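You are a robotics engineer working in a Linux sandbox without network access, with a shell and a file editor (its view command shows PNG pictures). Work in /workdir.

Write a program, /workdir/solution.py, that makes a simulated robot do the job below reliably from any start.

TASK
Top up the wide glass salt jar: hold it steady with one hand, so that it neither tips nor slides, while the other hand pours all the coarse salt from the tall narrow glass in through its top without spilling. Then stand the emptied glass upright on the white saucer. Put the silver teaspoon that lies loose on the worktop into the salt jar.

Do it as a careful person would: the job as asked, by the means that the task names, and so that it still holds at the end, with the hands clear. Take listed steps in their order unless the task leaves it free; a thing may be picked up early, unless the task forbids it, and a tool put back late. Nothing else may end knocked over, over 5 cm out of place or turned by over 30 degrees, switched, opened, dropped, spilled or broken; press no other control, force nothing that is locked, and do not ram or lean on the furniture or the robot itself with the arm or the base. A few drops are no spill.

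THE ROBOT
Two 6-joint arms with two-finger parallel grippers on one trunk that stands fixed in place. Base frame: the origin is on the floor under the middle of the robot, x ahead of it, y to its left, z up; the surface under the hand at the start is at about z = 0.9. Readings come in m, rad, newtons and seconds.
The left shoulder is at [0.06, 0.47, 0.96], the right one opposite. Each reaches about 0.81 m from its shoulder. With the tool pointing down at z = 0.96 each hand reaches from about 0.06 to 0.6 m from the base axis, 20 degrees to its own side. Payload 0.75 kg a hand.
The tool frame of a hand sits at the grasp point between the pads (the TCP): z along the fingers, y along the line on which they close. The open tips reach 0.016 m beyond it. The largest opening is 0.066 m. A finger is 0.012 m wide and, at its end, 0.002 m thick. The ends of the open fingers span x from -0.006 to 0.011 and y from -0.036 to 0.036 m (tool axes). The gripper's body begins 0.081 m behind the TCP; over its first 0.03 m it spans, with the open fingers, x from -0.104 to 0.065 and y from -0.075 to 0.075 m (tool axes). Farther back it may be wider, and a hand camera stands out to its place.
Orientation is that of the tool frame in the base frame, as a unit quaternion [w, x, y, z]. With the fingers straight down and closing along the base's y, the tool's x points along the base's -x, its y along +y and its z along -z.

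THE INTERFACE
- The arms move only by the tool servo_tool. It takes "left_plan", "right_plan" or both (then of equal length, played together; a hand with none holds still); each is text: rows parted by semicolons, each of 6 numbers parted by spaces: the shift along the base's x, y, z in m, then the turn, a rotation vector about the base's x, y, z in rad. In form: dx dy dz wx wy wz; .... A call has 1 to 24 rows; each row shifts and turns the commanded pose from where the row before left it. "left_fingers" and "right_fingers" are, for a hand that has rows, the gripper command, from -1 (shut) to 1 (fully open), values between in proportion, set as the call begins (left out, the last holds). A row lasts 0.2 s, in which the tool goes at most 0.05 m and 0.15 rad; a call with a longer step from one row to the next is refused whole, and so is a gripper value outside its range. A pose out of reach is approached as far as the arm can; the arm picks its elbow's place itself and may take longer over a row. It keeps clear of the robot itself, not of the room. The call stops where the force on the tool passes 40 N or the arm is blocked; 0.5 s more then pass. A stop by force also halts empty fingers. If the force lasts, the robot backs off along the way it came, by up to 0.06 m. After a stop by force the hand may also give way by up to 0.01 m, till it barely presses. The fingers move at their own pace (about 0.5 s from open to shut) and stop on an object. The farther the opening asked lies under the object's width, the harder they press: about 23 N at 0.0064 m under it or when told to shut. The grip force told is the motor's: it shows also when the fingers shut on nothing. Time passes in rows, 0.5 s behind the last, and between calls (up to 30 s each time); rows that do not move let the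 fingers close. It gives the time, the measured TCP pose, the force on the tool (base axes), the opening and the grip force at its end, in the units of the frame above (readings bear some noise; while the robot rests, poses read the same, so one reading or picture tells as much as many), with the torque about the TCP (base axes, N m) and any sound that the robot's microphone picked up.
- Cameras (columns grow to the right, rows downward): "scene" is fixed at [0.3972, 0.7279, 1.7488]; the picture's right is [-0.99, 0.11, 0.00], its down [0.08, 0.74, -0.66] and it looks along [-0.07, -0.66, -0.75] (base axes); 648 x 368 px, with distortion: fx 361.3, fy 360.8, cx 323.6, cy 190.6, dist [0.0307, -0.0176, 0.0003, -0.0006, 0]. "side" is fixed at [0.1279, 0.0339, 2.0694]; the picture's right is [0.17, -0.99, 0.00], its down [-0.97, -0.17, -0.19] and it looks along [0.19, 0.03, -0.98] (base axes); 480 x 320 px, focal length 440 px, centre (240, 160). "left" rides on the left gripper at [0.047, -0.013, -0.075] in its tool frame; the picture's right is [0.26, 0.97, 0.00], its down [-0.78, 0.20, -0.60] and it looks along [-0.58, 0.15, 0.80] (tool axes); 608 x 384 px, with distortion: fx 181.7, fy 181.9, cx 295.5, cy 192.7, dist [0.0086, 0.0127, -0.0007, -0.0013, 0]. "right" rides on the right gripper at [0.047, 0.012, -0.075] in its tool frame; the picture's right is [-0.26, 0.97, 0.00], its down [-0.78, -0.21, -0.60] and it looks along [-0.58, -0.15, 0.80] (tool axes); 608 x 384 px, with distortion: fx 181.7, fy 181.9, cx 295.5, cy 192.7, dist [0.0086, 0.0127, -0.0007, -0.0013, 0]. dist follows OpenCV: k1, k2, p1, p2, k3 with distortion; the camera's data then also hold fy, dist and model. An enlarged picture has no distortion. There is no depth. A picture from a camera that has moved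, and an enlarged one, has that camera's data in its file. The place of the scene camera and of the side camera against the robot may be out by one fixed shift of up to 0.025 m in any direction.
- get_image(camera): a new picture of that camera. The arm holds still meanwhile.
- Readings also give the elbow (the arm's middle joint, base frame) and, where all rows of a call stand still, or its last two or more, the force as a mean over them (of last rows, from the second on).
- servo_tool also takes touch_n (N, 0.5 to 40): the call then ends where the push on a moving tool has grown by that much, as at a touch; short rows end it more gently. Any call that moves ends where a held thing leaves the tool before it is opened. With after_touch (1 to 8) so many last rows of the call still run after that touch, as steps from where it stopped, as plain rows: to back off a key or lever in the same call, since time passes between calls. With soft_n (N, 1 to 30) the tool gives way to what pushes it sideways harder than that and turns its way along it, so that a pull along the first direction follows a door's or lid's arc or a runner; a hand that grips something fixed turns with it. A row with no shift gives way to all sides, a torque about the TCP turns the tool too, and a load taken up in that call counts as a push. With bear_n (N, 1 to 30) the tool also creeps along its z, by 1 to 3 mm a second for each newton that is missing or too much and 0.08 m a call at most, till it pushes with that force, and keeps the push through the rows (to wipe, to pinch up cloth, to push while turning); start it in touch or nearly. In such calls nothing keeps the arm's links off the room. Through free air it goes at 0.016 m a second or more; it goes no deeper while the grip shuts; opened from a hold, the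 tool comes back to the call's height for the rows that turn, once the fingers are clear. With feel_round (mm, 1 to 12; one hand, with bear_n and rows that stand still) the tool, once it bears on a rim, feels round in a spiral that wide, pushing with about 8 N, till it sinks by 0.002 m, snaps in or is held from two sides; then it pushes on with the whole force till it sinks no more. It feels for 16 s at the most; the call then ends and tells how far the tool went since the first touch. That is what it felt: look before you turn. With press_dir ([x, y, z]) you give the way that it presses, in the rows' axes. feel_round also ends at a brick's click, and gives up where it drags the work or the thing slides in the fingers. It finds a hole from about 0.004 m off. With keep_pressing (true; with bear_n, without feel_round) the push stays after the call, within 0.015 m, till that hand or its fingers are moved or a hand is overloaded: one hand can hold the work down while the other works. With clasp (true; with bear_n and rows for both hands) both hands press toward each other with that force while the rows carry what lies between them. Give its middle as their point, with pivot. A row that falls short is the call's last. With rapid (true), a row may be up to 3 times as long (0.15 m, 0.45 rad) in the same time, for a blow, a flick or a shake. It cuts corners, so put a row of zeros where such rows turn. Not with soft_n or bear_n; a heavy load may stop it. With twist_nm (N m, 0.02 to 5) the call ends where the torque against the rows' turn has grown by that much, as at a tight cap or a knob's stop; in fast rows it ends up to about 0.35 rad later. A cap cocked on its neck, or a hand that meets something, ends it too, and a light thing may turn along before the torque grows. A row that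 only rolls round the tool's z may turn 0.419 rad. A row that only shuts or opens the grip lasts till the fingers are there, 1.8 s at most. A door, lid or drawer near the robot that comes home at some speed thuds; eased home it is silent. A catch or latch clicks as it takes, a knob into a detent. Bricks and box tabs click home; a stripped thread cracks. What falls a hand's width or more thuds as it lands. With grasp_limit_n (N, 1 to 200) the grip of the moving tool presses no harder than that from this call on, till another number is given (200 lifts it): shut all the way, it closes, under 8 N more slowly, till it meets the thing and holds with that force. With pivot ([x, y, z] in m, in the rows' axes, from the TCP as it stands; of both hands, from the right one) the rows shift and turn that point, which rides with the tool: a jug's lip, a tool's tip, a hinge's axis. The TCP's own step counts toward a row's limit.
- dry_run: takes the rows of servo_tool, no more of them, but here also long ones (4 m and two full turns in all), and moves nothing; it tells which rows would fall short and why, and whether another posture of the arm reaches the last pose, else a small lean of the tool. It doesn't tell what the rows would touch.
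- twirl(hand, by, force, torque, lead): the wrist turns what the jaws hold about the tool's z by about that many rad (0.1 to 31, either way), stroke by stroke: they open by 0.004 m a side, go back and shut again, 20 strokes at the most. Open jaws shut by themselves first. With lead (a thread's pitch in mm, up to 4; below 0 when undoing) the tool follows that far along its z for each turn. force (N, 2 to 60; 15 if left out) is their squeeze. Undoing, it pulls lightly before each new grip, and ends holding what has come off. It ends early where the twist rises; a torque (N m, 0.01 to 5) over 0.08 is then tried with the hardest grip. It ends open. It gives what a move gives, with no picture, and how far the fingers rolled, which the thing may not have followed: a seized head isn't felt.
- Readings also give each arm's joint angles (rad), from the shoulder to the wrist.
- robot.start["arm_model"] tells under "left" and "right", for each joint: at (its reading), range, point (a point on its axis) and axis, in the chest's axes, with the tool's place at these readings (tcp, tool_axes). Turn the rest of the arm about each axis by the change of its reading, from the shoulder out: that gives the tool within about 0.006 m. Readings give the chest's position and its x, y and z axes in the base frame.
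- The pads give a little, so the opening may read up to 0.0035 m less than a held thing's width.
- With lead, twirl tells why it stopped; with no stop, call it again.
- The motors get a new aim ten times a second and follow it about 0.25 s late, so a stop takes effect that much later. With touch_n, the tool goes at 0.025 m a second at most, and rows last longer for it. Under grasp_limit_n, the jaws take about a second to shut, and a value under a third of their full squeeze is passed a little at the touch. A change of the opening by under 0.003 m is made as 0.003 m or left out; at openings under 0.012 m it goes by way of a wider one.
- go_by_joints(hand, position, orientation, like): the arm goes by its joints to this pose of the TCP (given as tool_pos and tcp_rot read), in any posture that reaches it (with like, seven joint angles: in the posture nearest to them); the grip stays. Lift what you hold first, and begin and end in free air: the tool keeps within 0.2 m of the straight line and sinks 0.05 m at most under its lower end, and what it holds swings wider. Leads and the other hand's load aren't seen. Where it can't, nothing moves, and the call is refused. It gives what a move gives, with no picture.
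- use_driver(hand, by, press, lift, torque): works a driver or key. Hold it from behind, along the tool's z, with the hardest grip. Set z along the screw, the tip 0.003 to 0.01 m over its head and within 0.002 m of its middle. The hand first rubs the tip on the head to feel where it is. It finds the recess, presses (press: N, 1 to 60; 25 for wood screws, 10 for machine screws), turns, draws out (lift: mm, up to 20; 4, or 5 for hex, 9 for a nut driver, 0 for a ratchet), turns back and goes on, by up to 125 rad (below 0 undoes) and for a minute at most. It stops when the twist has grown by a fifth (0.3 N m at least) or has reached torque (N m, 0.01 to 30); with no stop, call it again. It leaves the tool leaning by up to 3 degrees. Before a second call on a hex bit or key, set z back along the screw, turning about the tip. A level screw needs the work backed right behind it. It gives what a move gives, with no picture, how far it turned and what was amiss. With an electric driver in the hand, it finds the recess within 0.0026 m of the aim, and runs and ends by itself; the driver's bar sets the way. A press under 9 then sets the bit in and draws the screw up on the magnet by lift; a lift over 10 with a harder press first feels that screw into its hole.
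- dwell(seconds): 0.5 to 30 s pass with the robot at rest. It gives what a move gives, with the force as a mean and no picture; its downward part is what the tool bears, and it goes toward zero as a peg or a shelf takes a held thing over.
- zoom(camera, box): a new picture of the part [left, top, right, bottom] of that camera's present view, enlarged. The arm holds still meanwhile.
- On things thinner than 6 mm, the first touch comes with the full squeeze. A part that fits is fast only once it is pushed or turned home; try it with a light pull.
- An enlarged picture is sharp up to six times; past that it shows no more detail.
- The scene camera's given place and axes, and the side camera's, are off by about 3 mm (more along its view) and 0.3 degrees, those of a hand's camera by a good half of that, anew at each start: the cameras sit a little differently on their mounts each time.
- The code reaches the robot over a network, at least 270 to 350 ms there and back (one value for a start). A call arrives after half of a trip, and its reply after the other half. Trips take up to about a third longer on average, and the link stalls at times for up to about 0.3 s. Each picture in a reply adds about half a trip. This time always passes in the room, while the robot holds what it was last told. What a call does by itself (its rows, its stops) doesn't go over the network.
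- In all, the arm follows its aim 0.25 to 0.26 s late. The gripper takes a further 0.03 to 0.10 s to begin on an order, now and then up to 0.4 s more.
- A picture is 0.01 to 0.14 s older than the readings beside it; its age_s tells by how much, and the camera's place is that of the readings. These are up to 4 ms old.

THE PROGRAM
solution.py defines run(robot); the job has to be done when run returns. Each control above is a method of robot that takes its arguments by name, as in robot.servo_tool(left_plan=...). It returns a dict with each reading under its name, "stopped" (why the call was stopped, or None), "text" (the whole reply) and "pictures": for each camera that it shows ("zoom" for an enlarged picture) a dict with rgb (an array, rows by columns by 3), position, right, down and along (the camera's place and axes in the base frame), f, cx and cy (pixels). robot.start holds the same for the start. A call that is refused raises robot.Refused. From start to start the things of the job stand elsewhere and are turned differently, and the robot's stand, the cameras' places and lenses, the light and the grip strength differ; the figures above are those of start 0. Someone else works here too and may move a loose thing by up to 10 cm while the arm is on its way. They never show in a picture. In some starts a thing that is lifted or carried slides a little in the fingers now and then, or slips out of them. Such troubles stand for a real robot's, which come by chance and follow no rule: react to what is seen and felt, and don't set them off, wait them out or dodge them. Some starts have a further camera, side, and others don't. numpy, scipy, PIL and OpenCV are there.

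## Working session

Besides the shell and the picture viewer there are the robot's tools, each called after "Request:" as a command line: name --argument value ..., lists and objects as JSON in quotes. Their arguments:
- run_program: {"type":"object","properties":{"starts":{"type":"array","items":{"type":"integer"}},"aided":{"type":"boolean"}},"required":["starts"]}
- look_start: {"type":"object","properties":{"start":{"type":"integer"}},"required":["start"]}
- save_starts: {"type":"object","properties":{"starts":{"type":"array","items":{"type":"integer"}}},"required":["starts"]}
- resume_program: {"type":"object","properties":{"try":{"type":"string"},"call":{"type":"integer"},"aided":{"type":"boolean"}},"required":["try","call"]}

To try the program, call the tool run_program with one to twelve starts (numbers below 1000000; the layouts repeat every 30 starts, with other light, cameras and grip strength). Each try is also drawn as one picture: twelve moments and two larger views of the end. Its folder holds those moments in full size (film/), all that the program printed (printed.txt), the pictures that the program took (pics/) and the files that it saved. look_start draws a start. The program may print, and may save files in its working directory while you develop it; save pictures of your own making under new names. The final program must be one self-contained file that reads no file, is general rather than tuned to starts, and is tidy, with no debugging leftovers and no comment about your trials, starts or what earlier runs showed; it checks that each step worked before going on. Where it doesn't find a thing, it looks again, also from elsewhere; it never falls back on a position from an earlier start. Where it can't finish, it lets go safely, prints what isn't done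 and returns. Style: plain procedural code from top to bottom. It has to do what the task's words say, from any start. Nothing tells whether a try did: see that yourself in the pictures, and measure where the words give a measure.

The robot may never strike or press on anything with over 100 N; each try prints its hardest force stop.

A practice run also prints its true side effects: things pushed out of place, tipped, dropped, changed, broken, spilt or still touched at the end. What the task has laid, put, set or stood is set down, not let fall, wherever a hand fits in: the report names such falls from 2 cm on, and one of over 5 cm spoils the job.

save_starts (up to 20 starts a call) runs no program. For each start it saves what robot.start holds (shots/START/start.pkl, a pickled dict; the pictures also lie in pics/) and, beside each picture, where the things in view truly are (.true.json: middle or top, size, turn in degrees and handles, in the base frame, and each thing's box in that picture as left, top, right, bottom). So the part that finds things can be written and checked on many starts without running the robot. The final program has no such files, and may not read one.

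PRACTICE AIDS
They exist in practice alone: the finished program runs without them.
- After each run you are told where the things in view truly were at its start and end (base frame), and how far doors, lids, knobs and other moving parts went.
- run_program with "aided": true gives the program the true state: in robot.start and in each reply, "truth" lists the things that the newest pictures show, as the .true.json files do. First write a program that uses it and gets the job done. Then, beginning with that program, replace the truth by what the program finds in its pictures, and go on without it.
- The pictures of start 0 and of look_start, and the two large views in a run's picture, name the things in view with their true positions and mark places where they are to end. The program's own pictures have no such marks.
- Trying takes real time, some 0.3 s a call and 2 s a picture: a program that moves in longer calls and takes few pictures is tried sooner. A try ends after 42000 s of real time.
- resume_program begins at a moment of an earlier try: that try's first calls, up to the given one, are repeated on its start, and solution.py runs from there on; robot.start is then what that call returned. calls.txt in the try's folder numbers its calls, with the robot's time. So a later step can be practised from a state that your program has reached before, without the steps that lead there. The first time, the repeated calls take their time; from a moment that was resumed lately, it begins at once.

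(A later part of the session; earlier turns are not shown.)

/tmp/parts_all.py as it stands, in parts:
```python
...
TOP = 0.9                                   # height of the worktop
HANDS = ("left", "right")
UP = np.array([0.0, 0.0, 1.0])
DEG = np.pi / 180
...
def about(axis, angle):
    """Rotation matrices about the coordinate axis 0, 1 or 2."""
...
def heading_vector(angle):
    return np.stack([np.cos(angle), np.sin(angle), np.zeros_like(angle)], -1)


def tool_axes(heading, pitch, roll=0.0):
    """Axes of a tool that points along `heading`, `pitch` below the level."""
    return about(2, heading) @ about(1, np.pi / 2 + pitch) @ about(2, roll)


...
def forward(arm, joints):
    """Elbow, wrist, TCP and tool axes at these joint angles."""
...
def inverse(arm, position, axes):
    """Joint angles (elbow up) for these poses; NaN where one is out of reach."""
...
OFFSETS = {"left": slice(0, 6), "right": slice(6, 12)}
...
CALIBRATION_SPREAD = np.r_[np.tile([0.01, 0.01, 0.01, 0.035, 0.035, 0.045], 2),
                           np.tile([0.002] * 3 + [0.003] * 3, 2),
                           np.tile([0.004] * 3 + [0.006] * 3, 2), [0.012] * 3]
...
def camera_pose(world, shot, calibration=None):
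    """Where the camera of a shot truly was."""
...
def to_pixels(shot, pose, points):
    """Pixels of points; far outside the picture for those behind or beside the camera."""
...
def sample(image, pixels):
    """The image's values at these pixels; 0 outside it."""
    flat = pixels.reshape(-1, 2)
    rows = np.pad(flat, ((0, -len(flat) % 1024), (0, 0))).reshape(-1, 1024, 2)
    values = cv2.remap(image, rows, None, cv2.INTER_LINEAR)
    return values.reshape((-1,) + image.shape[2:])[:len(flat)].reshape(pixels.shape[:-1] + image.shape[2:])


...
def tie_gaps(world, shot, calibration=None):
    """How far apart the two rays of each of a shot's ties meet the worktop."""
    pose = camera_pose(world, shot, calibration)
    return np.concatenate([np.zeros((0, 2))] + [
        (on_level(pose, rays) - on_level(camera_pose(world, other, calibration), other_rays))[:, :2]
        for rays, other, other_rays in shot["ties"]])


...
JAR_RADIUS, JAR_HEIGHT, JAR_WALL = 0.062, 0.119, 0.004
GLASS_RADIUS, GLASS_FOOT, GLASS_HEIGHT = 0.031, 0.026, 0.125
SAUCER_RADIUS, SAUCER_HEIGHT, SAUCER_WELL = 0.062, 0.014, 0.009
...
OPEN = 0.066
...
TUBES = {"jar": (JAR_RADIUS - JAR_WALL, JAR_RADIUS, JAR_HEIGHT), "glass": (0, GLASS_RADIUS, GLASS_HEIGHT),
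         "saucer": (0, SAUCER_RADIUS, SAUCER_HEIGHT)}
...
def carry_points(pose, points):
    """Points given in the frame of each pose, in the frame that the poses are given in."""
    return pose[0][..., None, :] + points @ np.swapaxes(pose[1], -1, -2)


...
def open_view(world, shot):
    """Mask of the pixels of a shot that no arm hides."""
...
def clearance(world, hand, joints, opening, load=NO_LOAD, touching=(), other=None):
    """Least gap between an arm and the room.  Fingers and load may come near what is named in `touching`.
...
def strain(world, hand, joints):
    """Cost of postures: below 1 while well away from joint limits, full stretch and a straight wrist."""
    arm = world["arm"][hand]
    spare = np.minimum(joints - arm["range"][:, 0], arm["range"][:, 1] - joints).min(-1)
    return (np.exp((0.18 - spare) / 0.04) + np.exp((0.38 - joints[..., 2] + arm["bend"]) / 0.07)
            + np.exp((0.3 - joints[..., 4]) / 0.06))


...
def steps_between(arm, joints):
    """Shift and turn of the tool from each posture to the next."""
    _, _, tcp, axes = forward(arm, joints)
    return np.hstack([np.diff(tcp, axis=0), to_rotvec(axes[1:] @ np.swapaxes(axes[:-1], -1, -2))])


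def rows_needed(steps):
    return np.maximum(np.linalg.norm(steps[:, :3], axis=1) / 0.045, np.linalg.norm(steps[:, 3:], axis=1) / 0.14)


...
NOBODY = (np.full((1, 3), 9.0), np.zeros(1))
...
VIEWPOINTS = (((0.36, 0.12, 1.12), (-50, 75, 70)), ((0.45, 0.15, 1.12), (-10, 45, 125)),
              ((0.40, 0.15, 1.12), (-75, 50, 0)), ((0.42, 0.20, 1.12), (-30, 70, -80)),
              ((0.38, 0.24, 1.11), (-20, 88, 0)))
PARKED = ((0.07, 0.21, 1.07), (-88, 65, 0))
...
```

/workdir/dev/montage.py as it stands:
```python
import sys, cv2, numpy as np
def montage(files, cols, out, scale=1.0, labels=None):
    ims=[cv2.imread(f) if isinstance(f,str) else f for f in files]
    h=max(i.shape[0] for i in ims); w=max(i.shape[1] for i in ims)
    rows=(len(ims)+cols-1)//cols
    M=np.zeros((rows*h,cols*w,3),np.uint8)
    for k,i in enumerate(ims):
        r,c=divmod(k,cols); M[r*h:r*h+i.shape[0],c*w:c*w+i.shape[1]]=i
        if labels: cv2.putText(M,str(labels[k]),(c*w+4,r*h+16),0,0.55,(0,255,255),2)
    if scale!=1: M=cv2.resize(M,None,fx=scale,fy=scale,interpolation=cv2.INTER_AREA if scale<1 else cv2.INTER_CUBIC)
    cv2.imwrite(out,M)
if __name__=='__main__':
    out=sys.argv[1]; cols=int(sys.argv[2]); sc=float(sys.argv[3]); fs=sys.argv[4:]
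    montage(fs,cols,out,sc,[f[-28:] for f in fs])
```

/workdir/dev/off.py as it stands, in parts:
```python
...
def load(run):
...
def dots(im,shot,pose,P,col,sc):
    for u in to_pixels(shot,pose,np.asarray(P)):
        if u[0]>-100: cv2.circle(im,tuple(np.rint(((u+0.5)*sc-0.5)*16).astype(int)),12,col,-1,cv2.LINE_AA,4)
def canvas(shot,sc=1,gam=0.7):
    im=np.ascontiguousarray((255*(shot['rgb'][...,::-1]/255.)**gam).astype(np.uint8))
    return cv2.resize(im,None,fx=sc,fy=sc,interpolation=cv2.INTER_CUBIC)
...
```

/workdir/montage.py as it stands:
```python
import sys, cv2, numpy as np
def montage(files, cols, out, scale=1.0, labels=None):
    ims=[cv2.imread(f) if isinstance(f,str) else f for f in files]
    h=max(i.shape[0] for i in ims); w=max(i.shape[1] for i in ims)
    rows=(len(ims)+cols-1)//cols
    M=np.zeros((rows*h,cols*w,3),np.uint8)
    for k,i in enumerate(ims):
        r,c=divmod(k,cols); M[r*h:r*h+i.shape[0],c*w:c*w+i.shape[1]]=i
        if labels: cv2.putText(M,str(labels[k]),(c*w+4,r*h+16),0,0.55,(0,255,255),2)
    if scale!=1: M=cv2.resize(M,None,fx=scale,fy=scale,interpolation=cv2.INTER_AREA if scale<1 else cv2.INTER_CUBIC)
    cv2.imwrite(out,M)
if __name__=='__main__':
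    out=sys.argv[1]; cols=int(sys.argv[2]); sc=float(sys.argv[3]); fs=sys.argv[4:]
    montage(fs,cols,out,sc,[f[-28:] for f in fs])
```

View /workdir/v/m1.png

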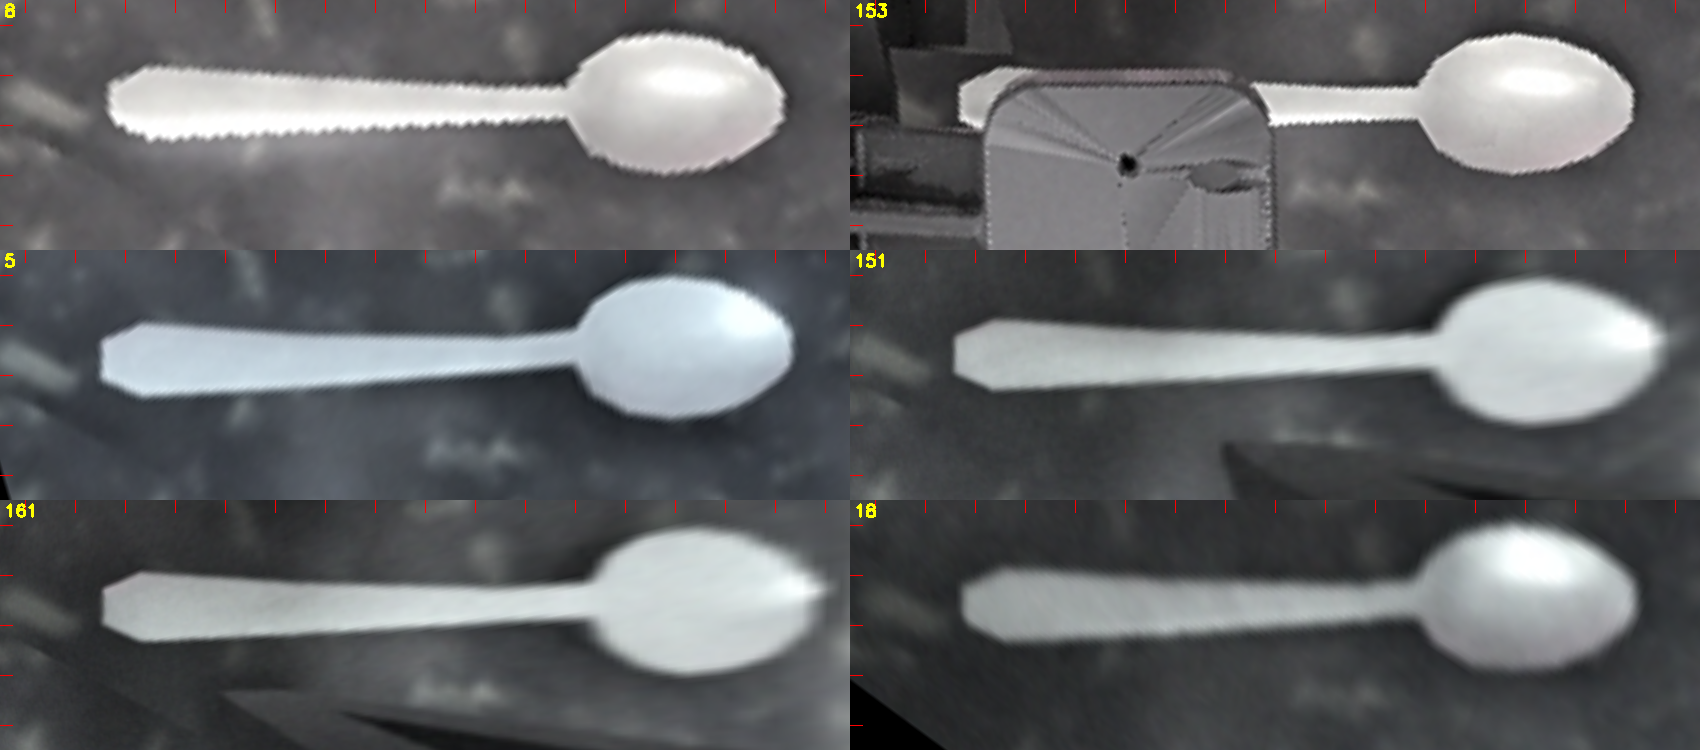

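View /workdir/v/m2.png

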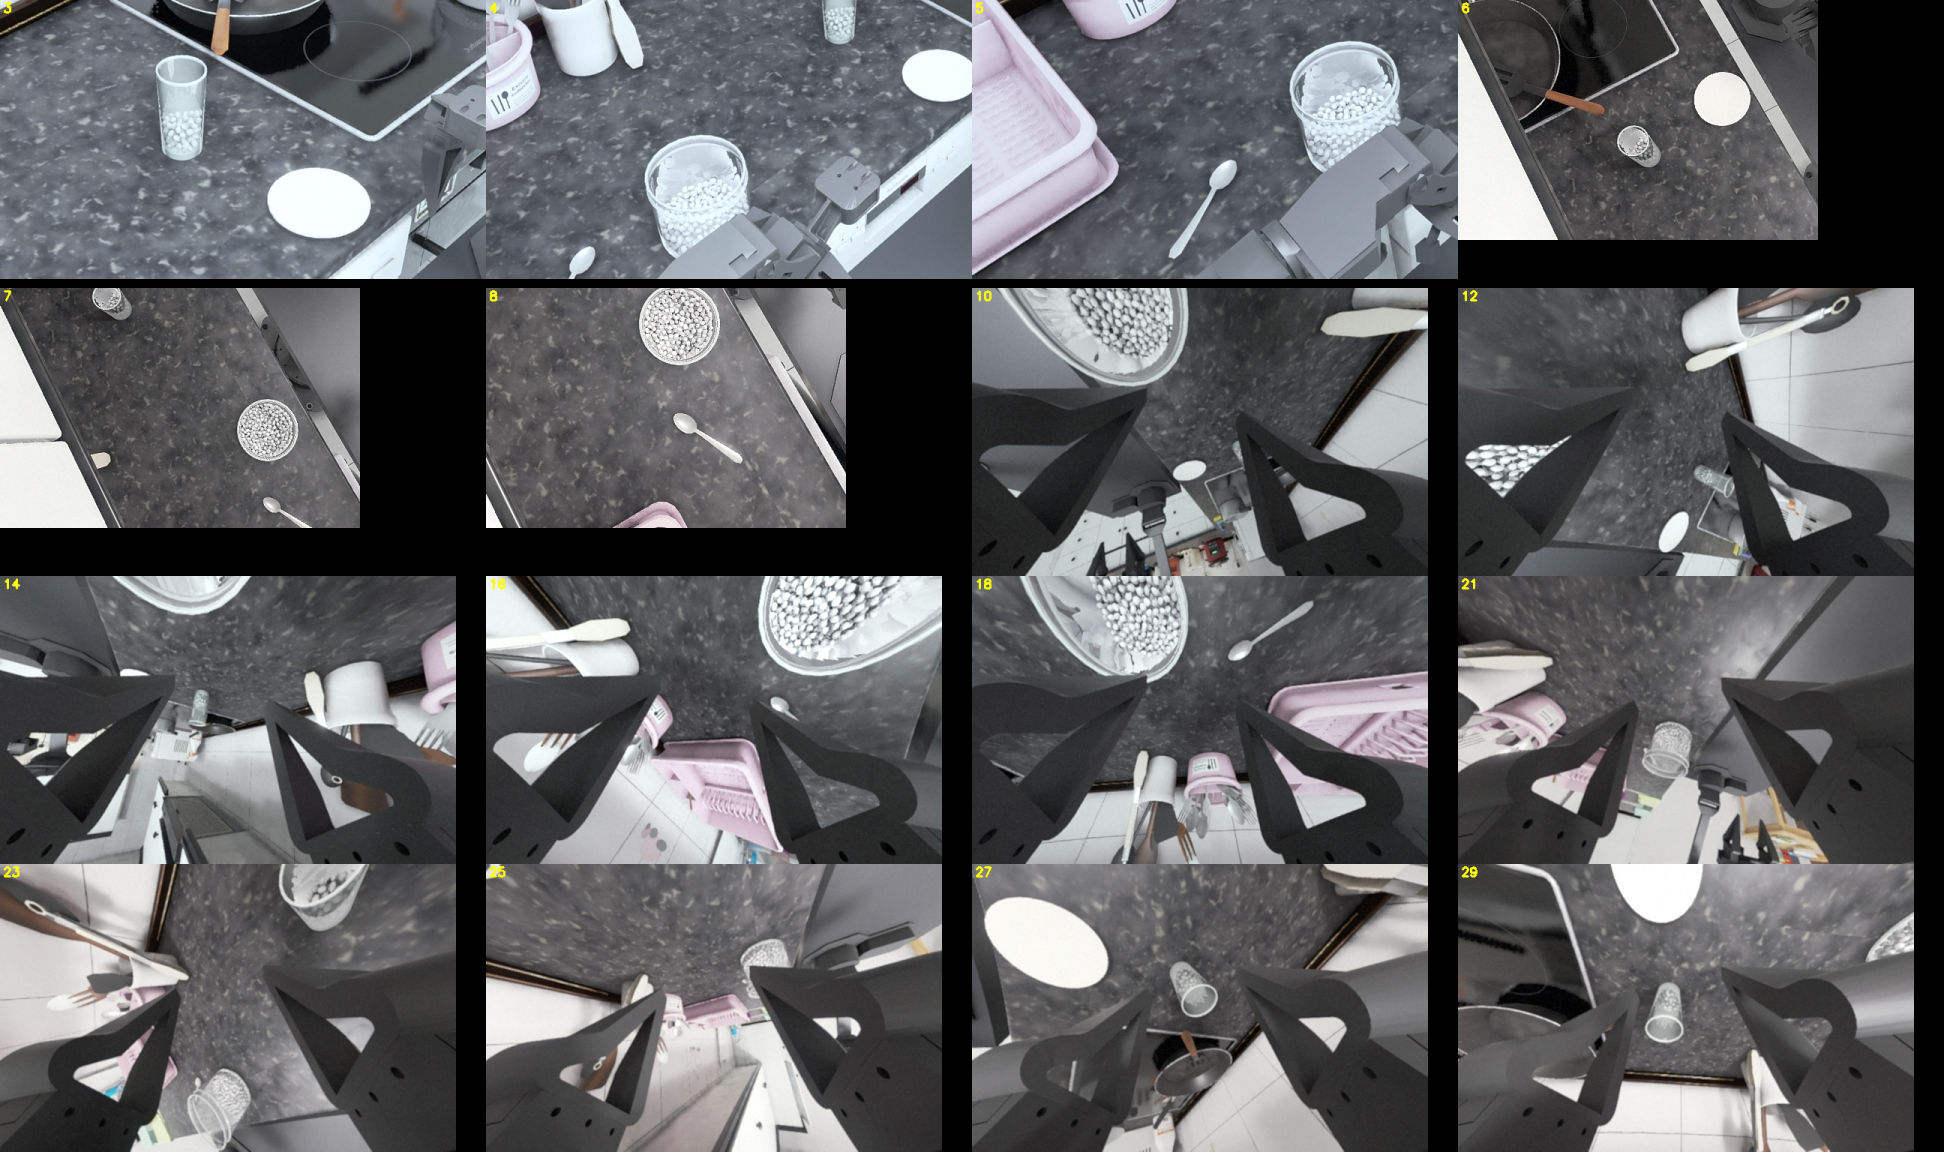

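```bash
cd /workdir/dev && cat > design.py <<'E'
from off import *
import itertools
L,world,shots=load('006_start1')
world['calibration']=np.zeros(39)
rng=np.random.default_rng(1)
G=np.stack(np.meshgrid(np.arange(0.29,0.64,0.04),np.arange(-0.38,0.4,0.04),[TOP]),-1).reshape(-1,3)
side=shots[7]; scene=shots[4]
base={'left':shots[10],'right':shots[21]}
rel={}
for h in HANDS:
    _,_,p,R=forward(world['arm'][h],base[h]['joints'][h]); rel[h]=(R.T@(base[h]['place']-p),R.T@base[h]['axes'],open_view(world,base[h]))
def fake(h,v):
    m=1 if h=='left' else -1
    R=tool_axes(*(np.array(v[1])*[m,1,m]*DEG)); p=np.array(v[0])*[1,m,1]; q=inverse(world['arm'][h],p,R)
    s=dict(base[h]); s['joints']={**s['joints'],h:q}; s['place']=p+R@rel[h][0]; s['axes']=R@rel[h][1]
    return s,q
def info(h,v):
    s,q=fake(h,v)
    if not np.isfinite(q).all() or q[4]<0.5 or abs(q[3])>1.7 or abs(q[5])>2.3 or strain(world,h,q)>0.3: return None
    if clearance(world,h,q,OPEN,other=NOBODY)<0.03: return None
    pose=camera_pose(world,s); u=to_pixels(s,pose,G); ray=G-pose[0]
    coarse=(ray@pose[1][:,2])*np.linalg.norm(ray,axis=1)/(182*(pose[0][2]-TOP))
    ok=np.ones(len(G),bool)
    for d in ([.03,0,0],[-.03,0,0],[0,.03,0],[0,-.03,0]): ok&=sample(rel[h][2],to_pixels(s,pose,G+d))>0.99
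    ok&=coarse<0.004
    if ok.sum()<22: return None
    P=G[ok]; s['ties']=[]
    for o in (side,scene):
        op=camera_pose(world,o); s['ties'].append(((P-pose[0])@pose[1],o,(P-op[0])@op[1]))
    g=tie_gaps(world,s); J=np.array([(tie_gaps(world,s,0.01*st)-g).ravel()/0.01 for st in np.diag(CALIBRATION_SPREAD)])
    w=20/(len(g)+20)/0.001**2
    # joint reading noise per shot
    A=w*J@J.T; k=np.arange(39)[OFFSETS[h]]; sg=0.0008/CALIBRATION_SPREAD[k]
    B=A[:,k]*sg; A=A-B@np.linalg.solve(np.eye(6)+sg[:,None]*A[np.ix_(k,k)]*sg,B.T)
    return A
work={'right':[((0.5,-0.2,0.96),(-25,18,0)),((0.35,-0.3,0.96),(-45,18,0)),((0.45,0.0,1.09),(15,12,-120)),((0.58,-0.1,0.96),(10,18,0))],'left':[((0.4,0.1,1.01),(-20,35,0)),((0.45,0.3,0.92),(-30,70,0)),((0.45,0.05,1.0),(-50,70,60))]}
W=[]
for h in HANDS:
    for p,a in work[h]:
        q=inverse(world['arm'][h],np.array(p),tool_axes(*np.array(a)*DEG))
        W.append(np.array([(forward(world['arm'][h],q+0.01*st[OFFSETS[h]])[2]-p)/0.01 for st in np.diag(CALIBRATION_SPREAD)]).T)
W=np.vstack(W); WW=W.T@W/len(W)
def quality(As): return np.sqrt(np.trace(np.linalg.solve(np.eye(39)+sum(As),WW)))*1000
def both(v):
    a=info('left',v)
    if a is None: return None
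    b=info('right',v)
    return None if b is None else a+b
cur=[(info('left',v),info('right',v)) for v in VIEWPOINTS]; print('present',quality([a for c in cur for a in c if a is not None]),[[a is not None for a in c] for c in cur])
C=[];t=time.time()
while time.time()-t<200:
    v=((round(rng.uniform(0.25,0.58),2),round(rng.uniform(-0.1,0.45),2),round(rng.uniform(1.1,1.16),2)),(5*round(rng.uniform(-130,60)/5),5*round(rng.uniform(15,95)/5),5*round(rng.uniform(-170,170)/5)))
    a=both(v)
    if a is not None: C.append((v,a,fake('left',v)[1]))
print(len(C))
q0=fake('left',PARKED)[1]
def tour(S):
    best=None
    for o in itertools.permutations(S):
        Q=np.array([q0]+[C[i][2] for i in o]+[q0]); l=np.maximum(rows_needed(steps_between(world['arm']['left'],Q)),abs(np.diff(Q,axis=0)).max(1)/0.2).sum()
        if best is None or l<best[0]: best=(l,o)
    return best
for n in (4,5,6):
  for rep in range(2):
    S=list(rng.choice(len(C),n,replace=False))
    for it in range(4):
        for j in range(n):
            rest=sum(C[i][1] for i in S[:j]+S[j+1:]); S[j]=int(np.argmin([quality([rest,c[1]]) for c in C]))
    l,o=tour(S); print(n,'q %.2f'%quality([C[i][1] for i in S]),'rows %.0f'%l,[C[i][0] for i in o]); print(np.array([C[i][2] for i in o]))
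E
python3 design.py
```

```text
present 1.1753775727393878 [[True, True], [True, True], [True, True], [True, True], [True, True]]
15952
4 q 0.46 rows 71 [((0.4, 0.03, 1.12), (-125, 25, -115)), ((0.29, 0.08, 1.11), (35, 50, 0)), ((0.25, 0.44, 1.14), (-25, 20, -165)), ((0.33, -0.03, 1.12), (-35, 15, 150))]
[[-0.58  0.68  0.73 -1.14  1.67 -0.57]
 [-1.31  0.46  0.91  0.71  1.95 -1.71]
 [ 1.18 -1.1   2.47 -1.24  1.68 -1.48]
 [-1.29  0.19  1.63  1.45  0.66  0.99]]
4 q 0.45 rows 72 [((0.27, -0.09, 1.1), (-45, 30, 30)), ((0.48, 0.45, 1.12), (-95, 45, -10)), ((0.28, 0.01, 1.11), (-125, 40, -165)), ((0.26, 0.08, 1.14), (25, 20, -160))]
[[-1.37  0.31  1.36  0.84  0.7  -0.5 ]
 [ 0.27  0.32  1.13 -0.78  1.91  1.57]
 [-0.83  0.34  1.19 -0.86  1.44 -1.49]
 [-1.51  0.39  1.2   1.19  1.91  1.77]]
5 q 0.40 rows 77 [((0.48, 0.45, 1.12), (-95, 45, -10)), ((0.28, -0.03, 1.11), (-40, 20, 135)), ((0.26, 0.08, 1.14), (25, 20, -160)), ((0.27, 0.02, 1.11), (-115, 65, -165)), ((0.29, -0.09, 1.13), (-95, 20, -30))]
[[ 0.27  0.32  1.13 -0.78  1.91  1.57]
 [-1.37  0.12  1.69  1.31  0.65  0.84]
 [-1.51  0.39  1.2   1.19  1.91  1.77]
 [-0.99  0.33  1.01 -0.37  1.56 -1.9 ]
 [-0.99  0.31  1.36 -1.14  0.7   0.77]]
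5 q 0.39 rows 78 [((0.25, 0.02, 1.11), (20, 50, 30)), ((0.56, 0.35, 1.14), (-100, 15, -125)), ((0.25, 0.44, 1.14), (-25, 20, -165)), ((0.31, 0.23, 1.11), (-5, 15, -140)), ((0.26, -0.08, 1.12), (-55, 30, 95))]
[[-1.43  0.56  0.74  0.73  1.91 -1.03]
 [ 0.13  0.71  0.71 -1.34  1.9  -0.68]
 [ 1.18 -1.1   2.47 -1.24  1.68 -1.48]
 [-1.32 -0.37  2.28  1.42  1.17  2.01]
 [-1.33  0.21  1.43  0.61  0.57  0.93]]
6 q 0.35 rows 86 [((0.25, 0.02, 1.11), (20, 50, 30)), ((0.31, 0.23, 1.11), (-5, 15, -140)), ((0.28, -0.03, 1.11), (-40, 20, 135)), ((0.25, 0.44, 1.14), (-25, 20, -165)), ((0.56, 0.35, 1.14), (-100, 15, -125)), ((0.28, -0.1, 1.13), (-125, 20, -35))]
[[-1.43  0.56  0.74  0.73  1.91 -1.03]
 [-1.32 -0.37  2.28  1.42  1.17  2.01]
 [-1.37  0.12  1.69  1.31  0.65  0.84]
 [ 1.18 -1.1   2.47 -1.24  1.68 -1.48]
 [ 0.13  0.71  0.71 -1.34  1.9  -0.68]
 [-0.9   0.67  0.77 -1.18  1.35  0.73]]
6 q 0.35 rows 90 [((0.28, -0.1, 1.13), (-125, 20, -35)), ((0.27, 0.44, 1.13), (-35, 30, 25)), ((0.33, -0.03, 1.12), (-35, 15, 150)), ((0.26, 0.28, 1.11), (40, 15, -160)), ((0.55, 0.44, 1.1), (-90, 50, 165)), ((0.25, 0.02, 1.11), (20, 50, 30))]
[[-0.9   0.67  0.77 -1.18  1.35  0.73]
 [ 0.79 -0.91  2.35 -1.03  1.49  1.81]
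 [-1.29  0.19  1.63  1.45  0.66  0.99]
 [-1.41 -0.08  2.    1.11  1.95  1.41]
 [ 0.2   0.55  0.79 -0.72  1.87 -1.83]
 [-1.43  0.56  0.74  0.73  1.91 -1.03]]
```

```bash
cd /workdir && cat > parts/70_see.py <<'E'


# ---------------------------------------------------------------- finding things by their outlines

# Round things: radius and height of the lower and of the upper edge.
PROFILES = {"jar": (0.0615, 0.002, 0.061, JAR_HEIGHT), "glass": (GLASS_FOOT, 0, 0.029, GLASS_HEIGHT),
            "saucer": (SAUCER_RADIUS, 0.012, SAUCER_RADIUS, SAUCER_HEIGHT)}
# One side of the spoon, from the handle's end to the bowl's tip: the edge's place, and its slope outward.
SPOON_EDGE = np.array([[-0.0675, 0, 0.003, 180], [-0.064, 0.005, 0.003, 120], [-0.055, 0.0068, 0.003, 90],
                       [-0.04, 0.006, 0.004, 90], [-0.025, 0.005, 0.004, 90], [-0.01, 0.0042, 0.004, 90],
                       [0.005, 0.0035, 0.005, 90], [0.017, 0.0032, 0.006, 90], [0.029, 0.009, 0.008, 135],
                       [0.036, 0.013, 0.008, 110], [0.045, 0.014, 0.008, 88], [0.054, 0.0122, 0.008, 70],
                       [0.062, 0.008, 0.008, 50], [0.0675, 0, 0.008, 0]]) * [1, 1, 1, DEG]


def outline(name, eye, grow):
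    """Points in order round a thing's outline, grown by `grow`, as seen from `eye`; all in the thing's frame."""
    if name == "spoon":
        side = SPOON_EDGE[:, :3] + grow * heading_vector(SPOON_EDGE[:, 3])
        side[:, 1] = np.maximum(side[:, 1], 0)
        return np.vstack([side, side[-2:0:-1] * [1, -1, 1]])
    foot, low, rim, high = PROFILES[name]
    edge = np.arccos(np.minimum(rim / np.hypot(eye[..., :1], eye[..., 1:2]), 1))
    near, up = np.linspace(-1, 1, 11), np.linspace(0, 1, 10)[1:-1]
    top = np.where(eye[..., 2:] > high, np.pi + (np.pi - edge) * np.linspace(-1, 1, 17), edge * np.linspace(1, -1, 17))
    azimuth = np.concatenate([edge * near, edge + 0 * up, top, -edge + 0 * up], -1) + np.arctan2(eye[..., 1:2], eye[..., :1])
    share = np.r_[0 * near, up, np.ones(17), up[::-1]][:, None]
    return ((foot + grow + share * (rim - foot)) * heading_vector(azimuth)
            + (low + share * (high - low) + (2 * share - 1) * grow / 2) * UP)


def outline_fit(world, shots, name, poses, reach):
    """For each pose, how clearly the shots show the thing lighter than its surroundings: up to 1."""
    total, seen = 0, 0.25
    for shot in shots:
        camera = camera_pose(world, shot)
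        if "open" not in shot:
            shot["open"] = open_view(world, shot)
        blur = 0.45 * reach * shot["focal"][0] / max(np.linalg.norm(poses[0].mean(0) - camera[0]), 0.08)
        light = cv2.GaussianBlur(shot["light"], (0, 0), max(blur, 0.4))
        eye = np.einsum("...i,...ij->...j", camera[0] - poses[0], poses[1])
        inner, outer = (carry_points(poses, outline(name, eye, grow)).astype(np.float32) for grow in (-reach, reach))
        rays = outer - camera[0].astype(np.float32)
        behind = camera[0][:2] + rays[..., :2] * (TOP - camera[0][2]) / np.minimum(rays[..., 2:], -1e-3)
        rays /= np.linalg.norm(rays, axis=-1, keepdims=True)
        weight = np.linalg.norm(np.roll(rays, 1, -2) - np.roll(rays, -1, -2), axis=-1)
        weight *= np.where((np.abs(behind - [0.48, 0]) < [0.26, 0.5]).all(-1), 1, 0.3) / weight.sum(-1, keepdims=True)
        inner, outer = to_pixels(shot, camera, inner), to_pixels(shot, camera, outer)
        weight *= sample(shot["open"], inner) * sample(shot["open"], outer)
        total = total + (weight * np.tanh((sample(light, inner) - sample(light, outer)) / 0.5)).sum(-1)
        seen = seen + weight.sum(-1)
    return total / seen


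def standing(settings, height=0.0):
    """Poses of things that stand or lie at (x, y, heading)."""
    return settings * [1, 1, 0] + (TOP + height) * UP, about(2, settings[..., 2])


def refine(world, shots, name, setting, steps, poses=standing):
    """Climb to the best fitting setting within about three `steps`; return it with its fit."""
    grid = np.stack(np.meshgrid(*[step * np.arange(-2, 3) if step else [0] for step in steps]), -1)
    for scale in (1, 0.5, 0.25, 0.1):
        settings = setting + scale * grid.reshape(-1, len(steps))
        setting = settings[outline_fit(world, shots, name, poses(settings), max(scale * steps[0], 0.001)).argmax()]
    return setting, outline_fit(world, shots, name, poses(setting[None]), 0.003)[0]


def search(world, shots, name, low, high):
    """The best fitting (x, y, heading) of a thing in a rectangle of the worktop, and its fit."""
    headings = np.arange(30) * 12 * DEG if name == "spoon" else [0]
    settings = np.stack(np.meshgrid(*(np.arange(a, b, 0.01) for a, b in zip(low, high)), headings), -1).reshape(-1, 3)
    for other, thing in world["things"].items():
        if other != name and other in TUBES:
            apart = np.linalg.norm(settings[:, :2] - thing[:2], axis=1)
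            settings = settings[apart > TUBES[other][1] + TUBES.get(name, (0, 0))[1] - 0.015]
    fit = np.concatenate([outline_fit(world, shots, name, standing(part), 0.008)
                          for part in np.array_split(settings, len(settings) // 8000 + 1)])
    found = []
    for _ in range(4):
        best = settings[fit.argmax()]
        found.append(refine(world, shots, name, best, [0.004, 0.004, 0.08 * (name == "spoon")]))
        fit[(np.linalg.norm(settings[:, :2] - best[:2], axis=1) < 0.03) & (np.cos(settings[:, 2] - best[2]) > 0.5)] = -1
    return max(found, key=lambda result: result[1])
E
cat > dev/d1.py <<'E'
from off import *
L,world,shots=load(sys.argv[1])
n=[i for i,e in enumerate(L) if e[0]=='mark'][0]
S=[s for i,s in shots.items() if isinstance(i,int) and i<n and (s['zoomed'] or s['camera'] in HANDS)]
T=S[-1]['truth']
for label,use in (('all',S),('fixed',[s for s in S if s['zoomed']]),('scene',[s for s in S if s['camera']=='scene']),('side',[s for s in S if s['camera']=='side']),('hands',[s for s in S if not s['zoomed']])):
    world['things']={}
    for name in ('saucer','jar','glass','spoon'):
        t=time.time(); st,f=search(world,use,name,(0.24,-0.5),(0.72,0.52)); world['things'][name]=np.r_[st[:2],TOP]
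        print(label,name,'fit %.2f'%f,'err',(st[:2]-T[name]['centre'][:2])*1000,'%.1f'%((st[2]/DEG-T[name]['yaw']+180)%360-180) if name=='spoon' else '','%.1fs'%(time.time()-t))
E
cd dev && python3 d1.py 006_start1
```

```text
all saucer fit 0.92 err [-2.4 -1.6]  1.4s
all jar fit 0.56 err [6.4 0. ]  1.3s
all glass fit 0.71 err [ 1.4 -4.4]  1.3s
all spoon fit 0.67 err [ 5.4 -2. ] -0.4 12.8s
fixed saucer fit 0.88 err [-2.4 -1.6]  0.5s
fixed jar fit 0.42 err [ 5.4 -3.6]  0.5s
fixed glass fit 0.76 err [ 1.4 -5. ]  0.4s
fixed spoon fit 0.85 err [ 5.4 -2. ] -0.4 4.8s
scene saucer fit 0.82 err [-2.4 -1.4]  0.3s
scene jar fit 0.64 err [ 4.6 -3.6]  0.2s
scene glass fit 0.68 err [ 2.6 -5.6]  0.2s
scene spoon fit 0.78 err [ 4.6 -1.6] 0.0 2.5s
side saucer fit 0.79 err [-2. -2.]  0.2s
side jar fit 0.37 err [3.4 2.4]  0.2s
side glass fit 0.74 err [ 1. -5.]  0.2s
side spoon fit 0.80 err [ 5.6 -2. ] -0.4 2.4s
hands saucer fit 0.89 err [-2.  -1.6]  0.8s
hands jar fit 0.67 err [ 5.6 -2. ]  0.8s
hands glass fit 0.62 err [ 0.6 -2.4]  0.8s
hands spoon fit 0.50 err [ 5.6 -2.6] 0.0 8.4s
```

```bash
cd /workdir/dev && cat > d2.py <<'E'
from off import *
import off
from scipy.optimize import minimize
L,world,shots=load('006_start1')
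def fitprof(name,idx,x0,z=0):
    use=[shots[i] for i in idx]
    def f(v):
        off.PROFILES[name]=tuple(v[2:]/1000)
        return -outline_fit(world,use,name,standing(np.array([[v[0]/1000,v[1]/1000,0]]),z),0.001)[0]
    v=np.r_[x0,np.array(PROFILES[name])*1000]
    for k in range(2): r=minimize(f,v,method='Nelder-Mead',options={'initial_simplex':np.vstack([v,v+np.eye(6)*1.5]),'maxfev':400}); v=r.x
    print(name,idx,v,-r.fun)
    return v
ims=[]
def draw(name,idx,v,z=0):
    for i in idx:
        s=shots[i]; pose=camera_pose(world,s); P=standing(np.array([[v[0]/1000,v[1]/1000,0]]),z)
        pts=carry_points(P,outline(name,pose[0]-P[0],0))[0]; im=canvas(s,2,0.7); dots(im,s,pose,pts,(0,0,255),2)
        u=to_pixels(s,pose,pts); u=u[u[:,0]>-100]; c=(u.min(0)+u.max(0)); r=max((u.max(0)-u.min(0)).max()*1.15,40)
        M=np.array([[240/r,0,240-c[0]*240/r],[0,240/r,240-c[1]*240/r]]); ims.append(cv2.warpAffine(im,M,(480,480)))
for name,idx,x0 in (('jar',[4,5,7,8,54,55,53,21],(339,170)),('glass',[3,6,34,35,27,29,33,39],(500,-255.5))):
    v=fitprof(name,idx,x0); draw(name,idx,v)
montage(ims,4,'/workdir/v/m1.png',1)
E
python3 d2.py
```

```text
jar [4, 5, 7, 8, 54, 55, 53, 21] [338.7  170.64  60.57   1.29  63.85 117.83] 0.7623355388641357
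glass [3, 6, 34, 35, 27, 29, 33, 39] [ 497.6  -255.31   26.36    2.86   31.82  125.28] 0.7564288973808289
```

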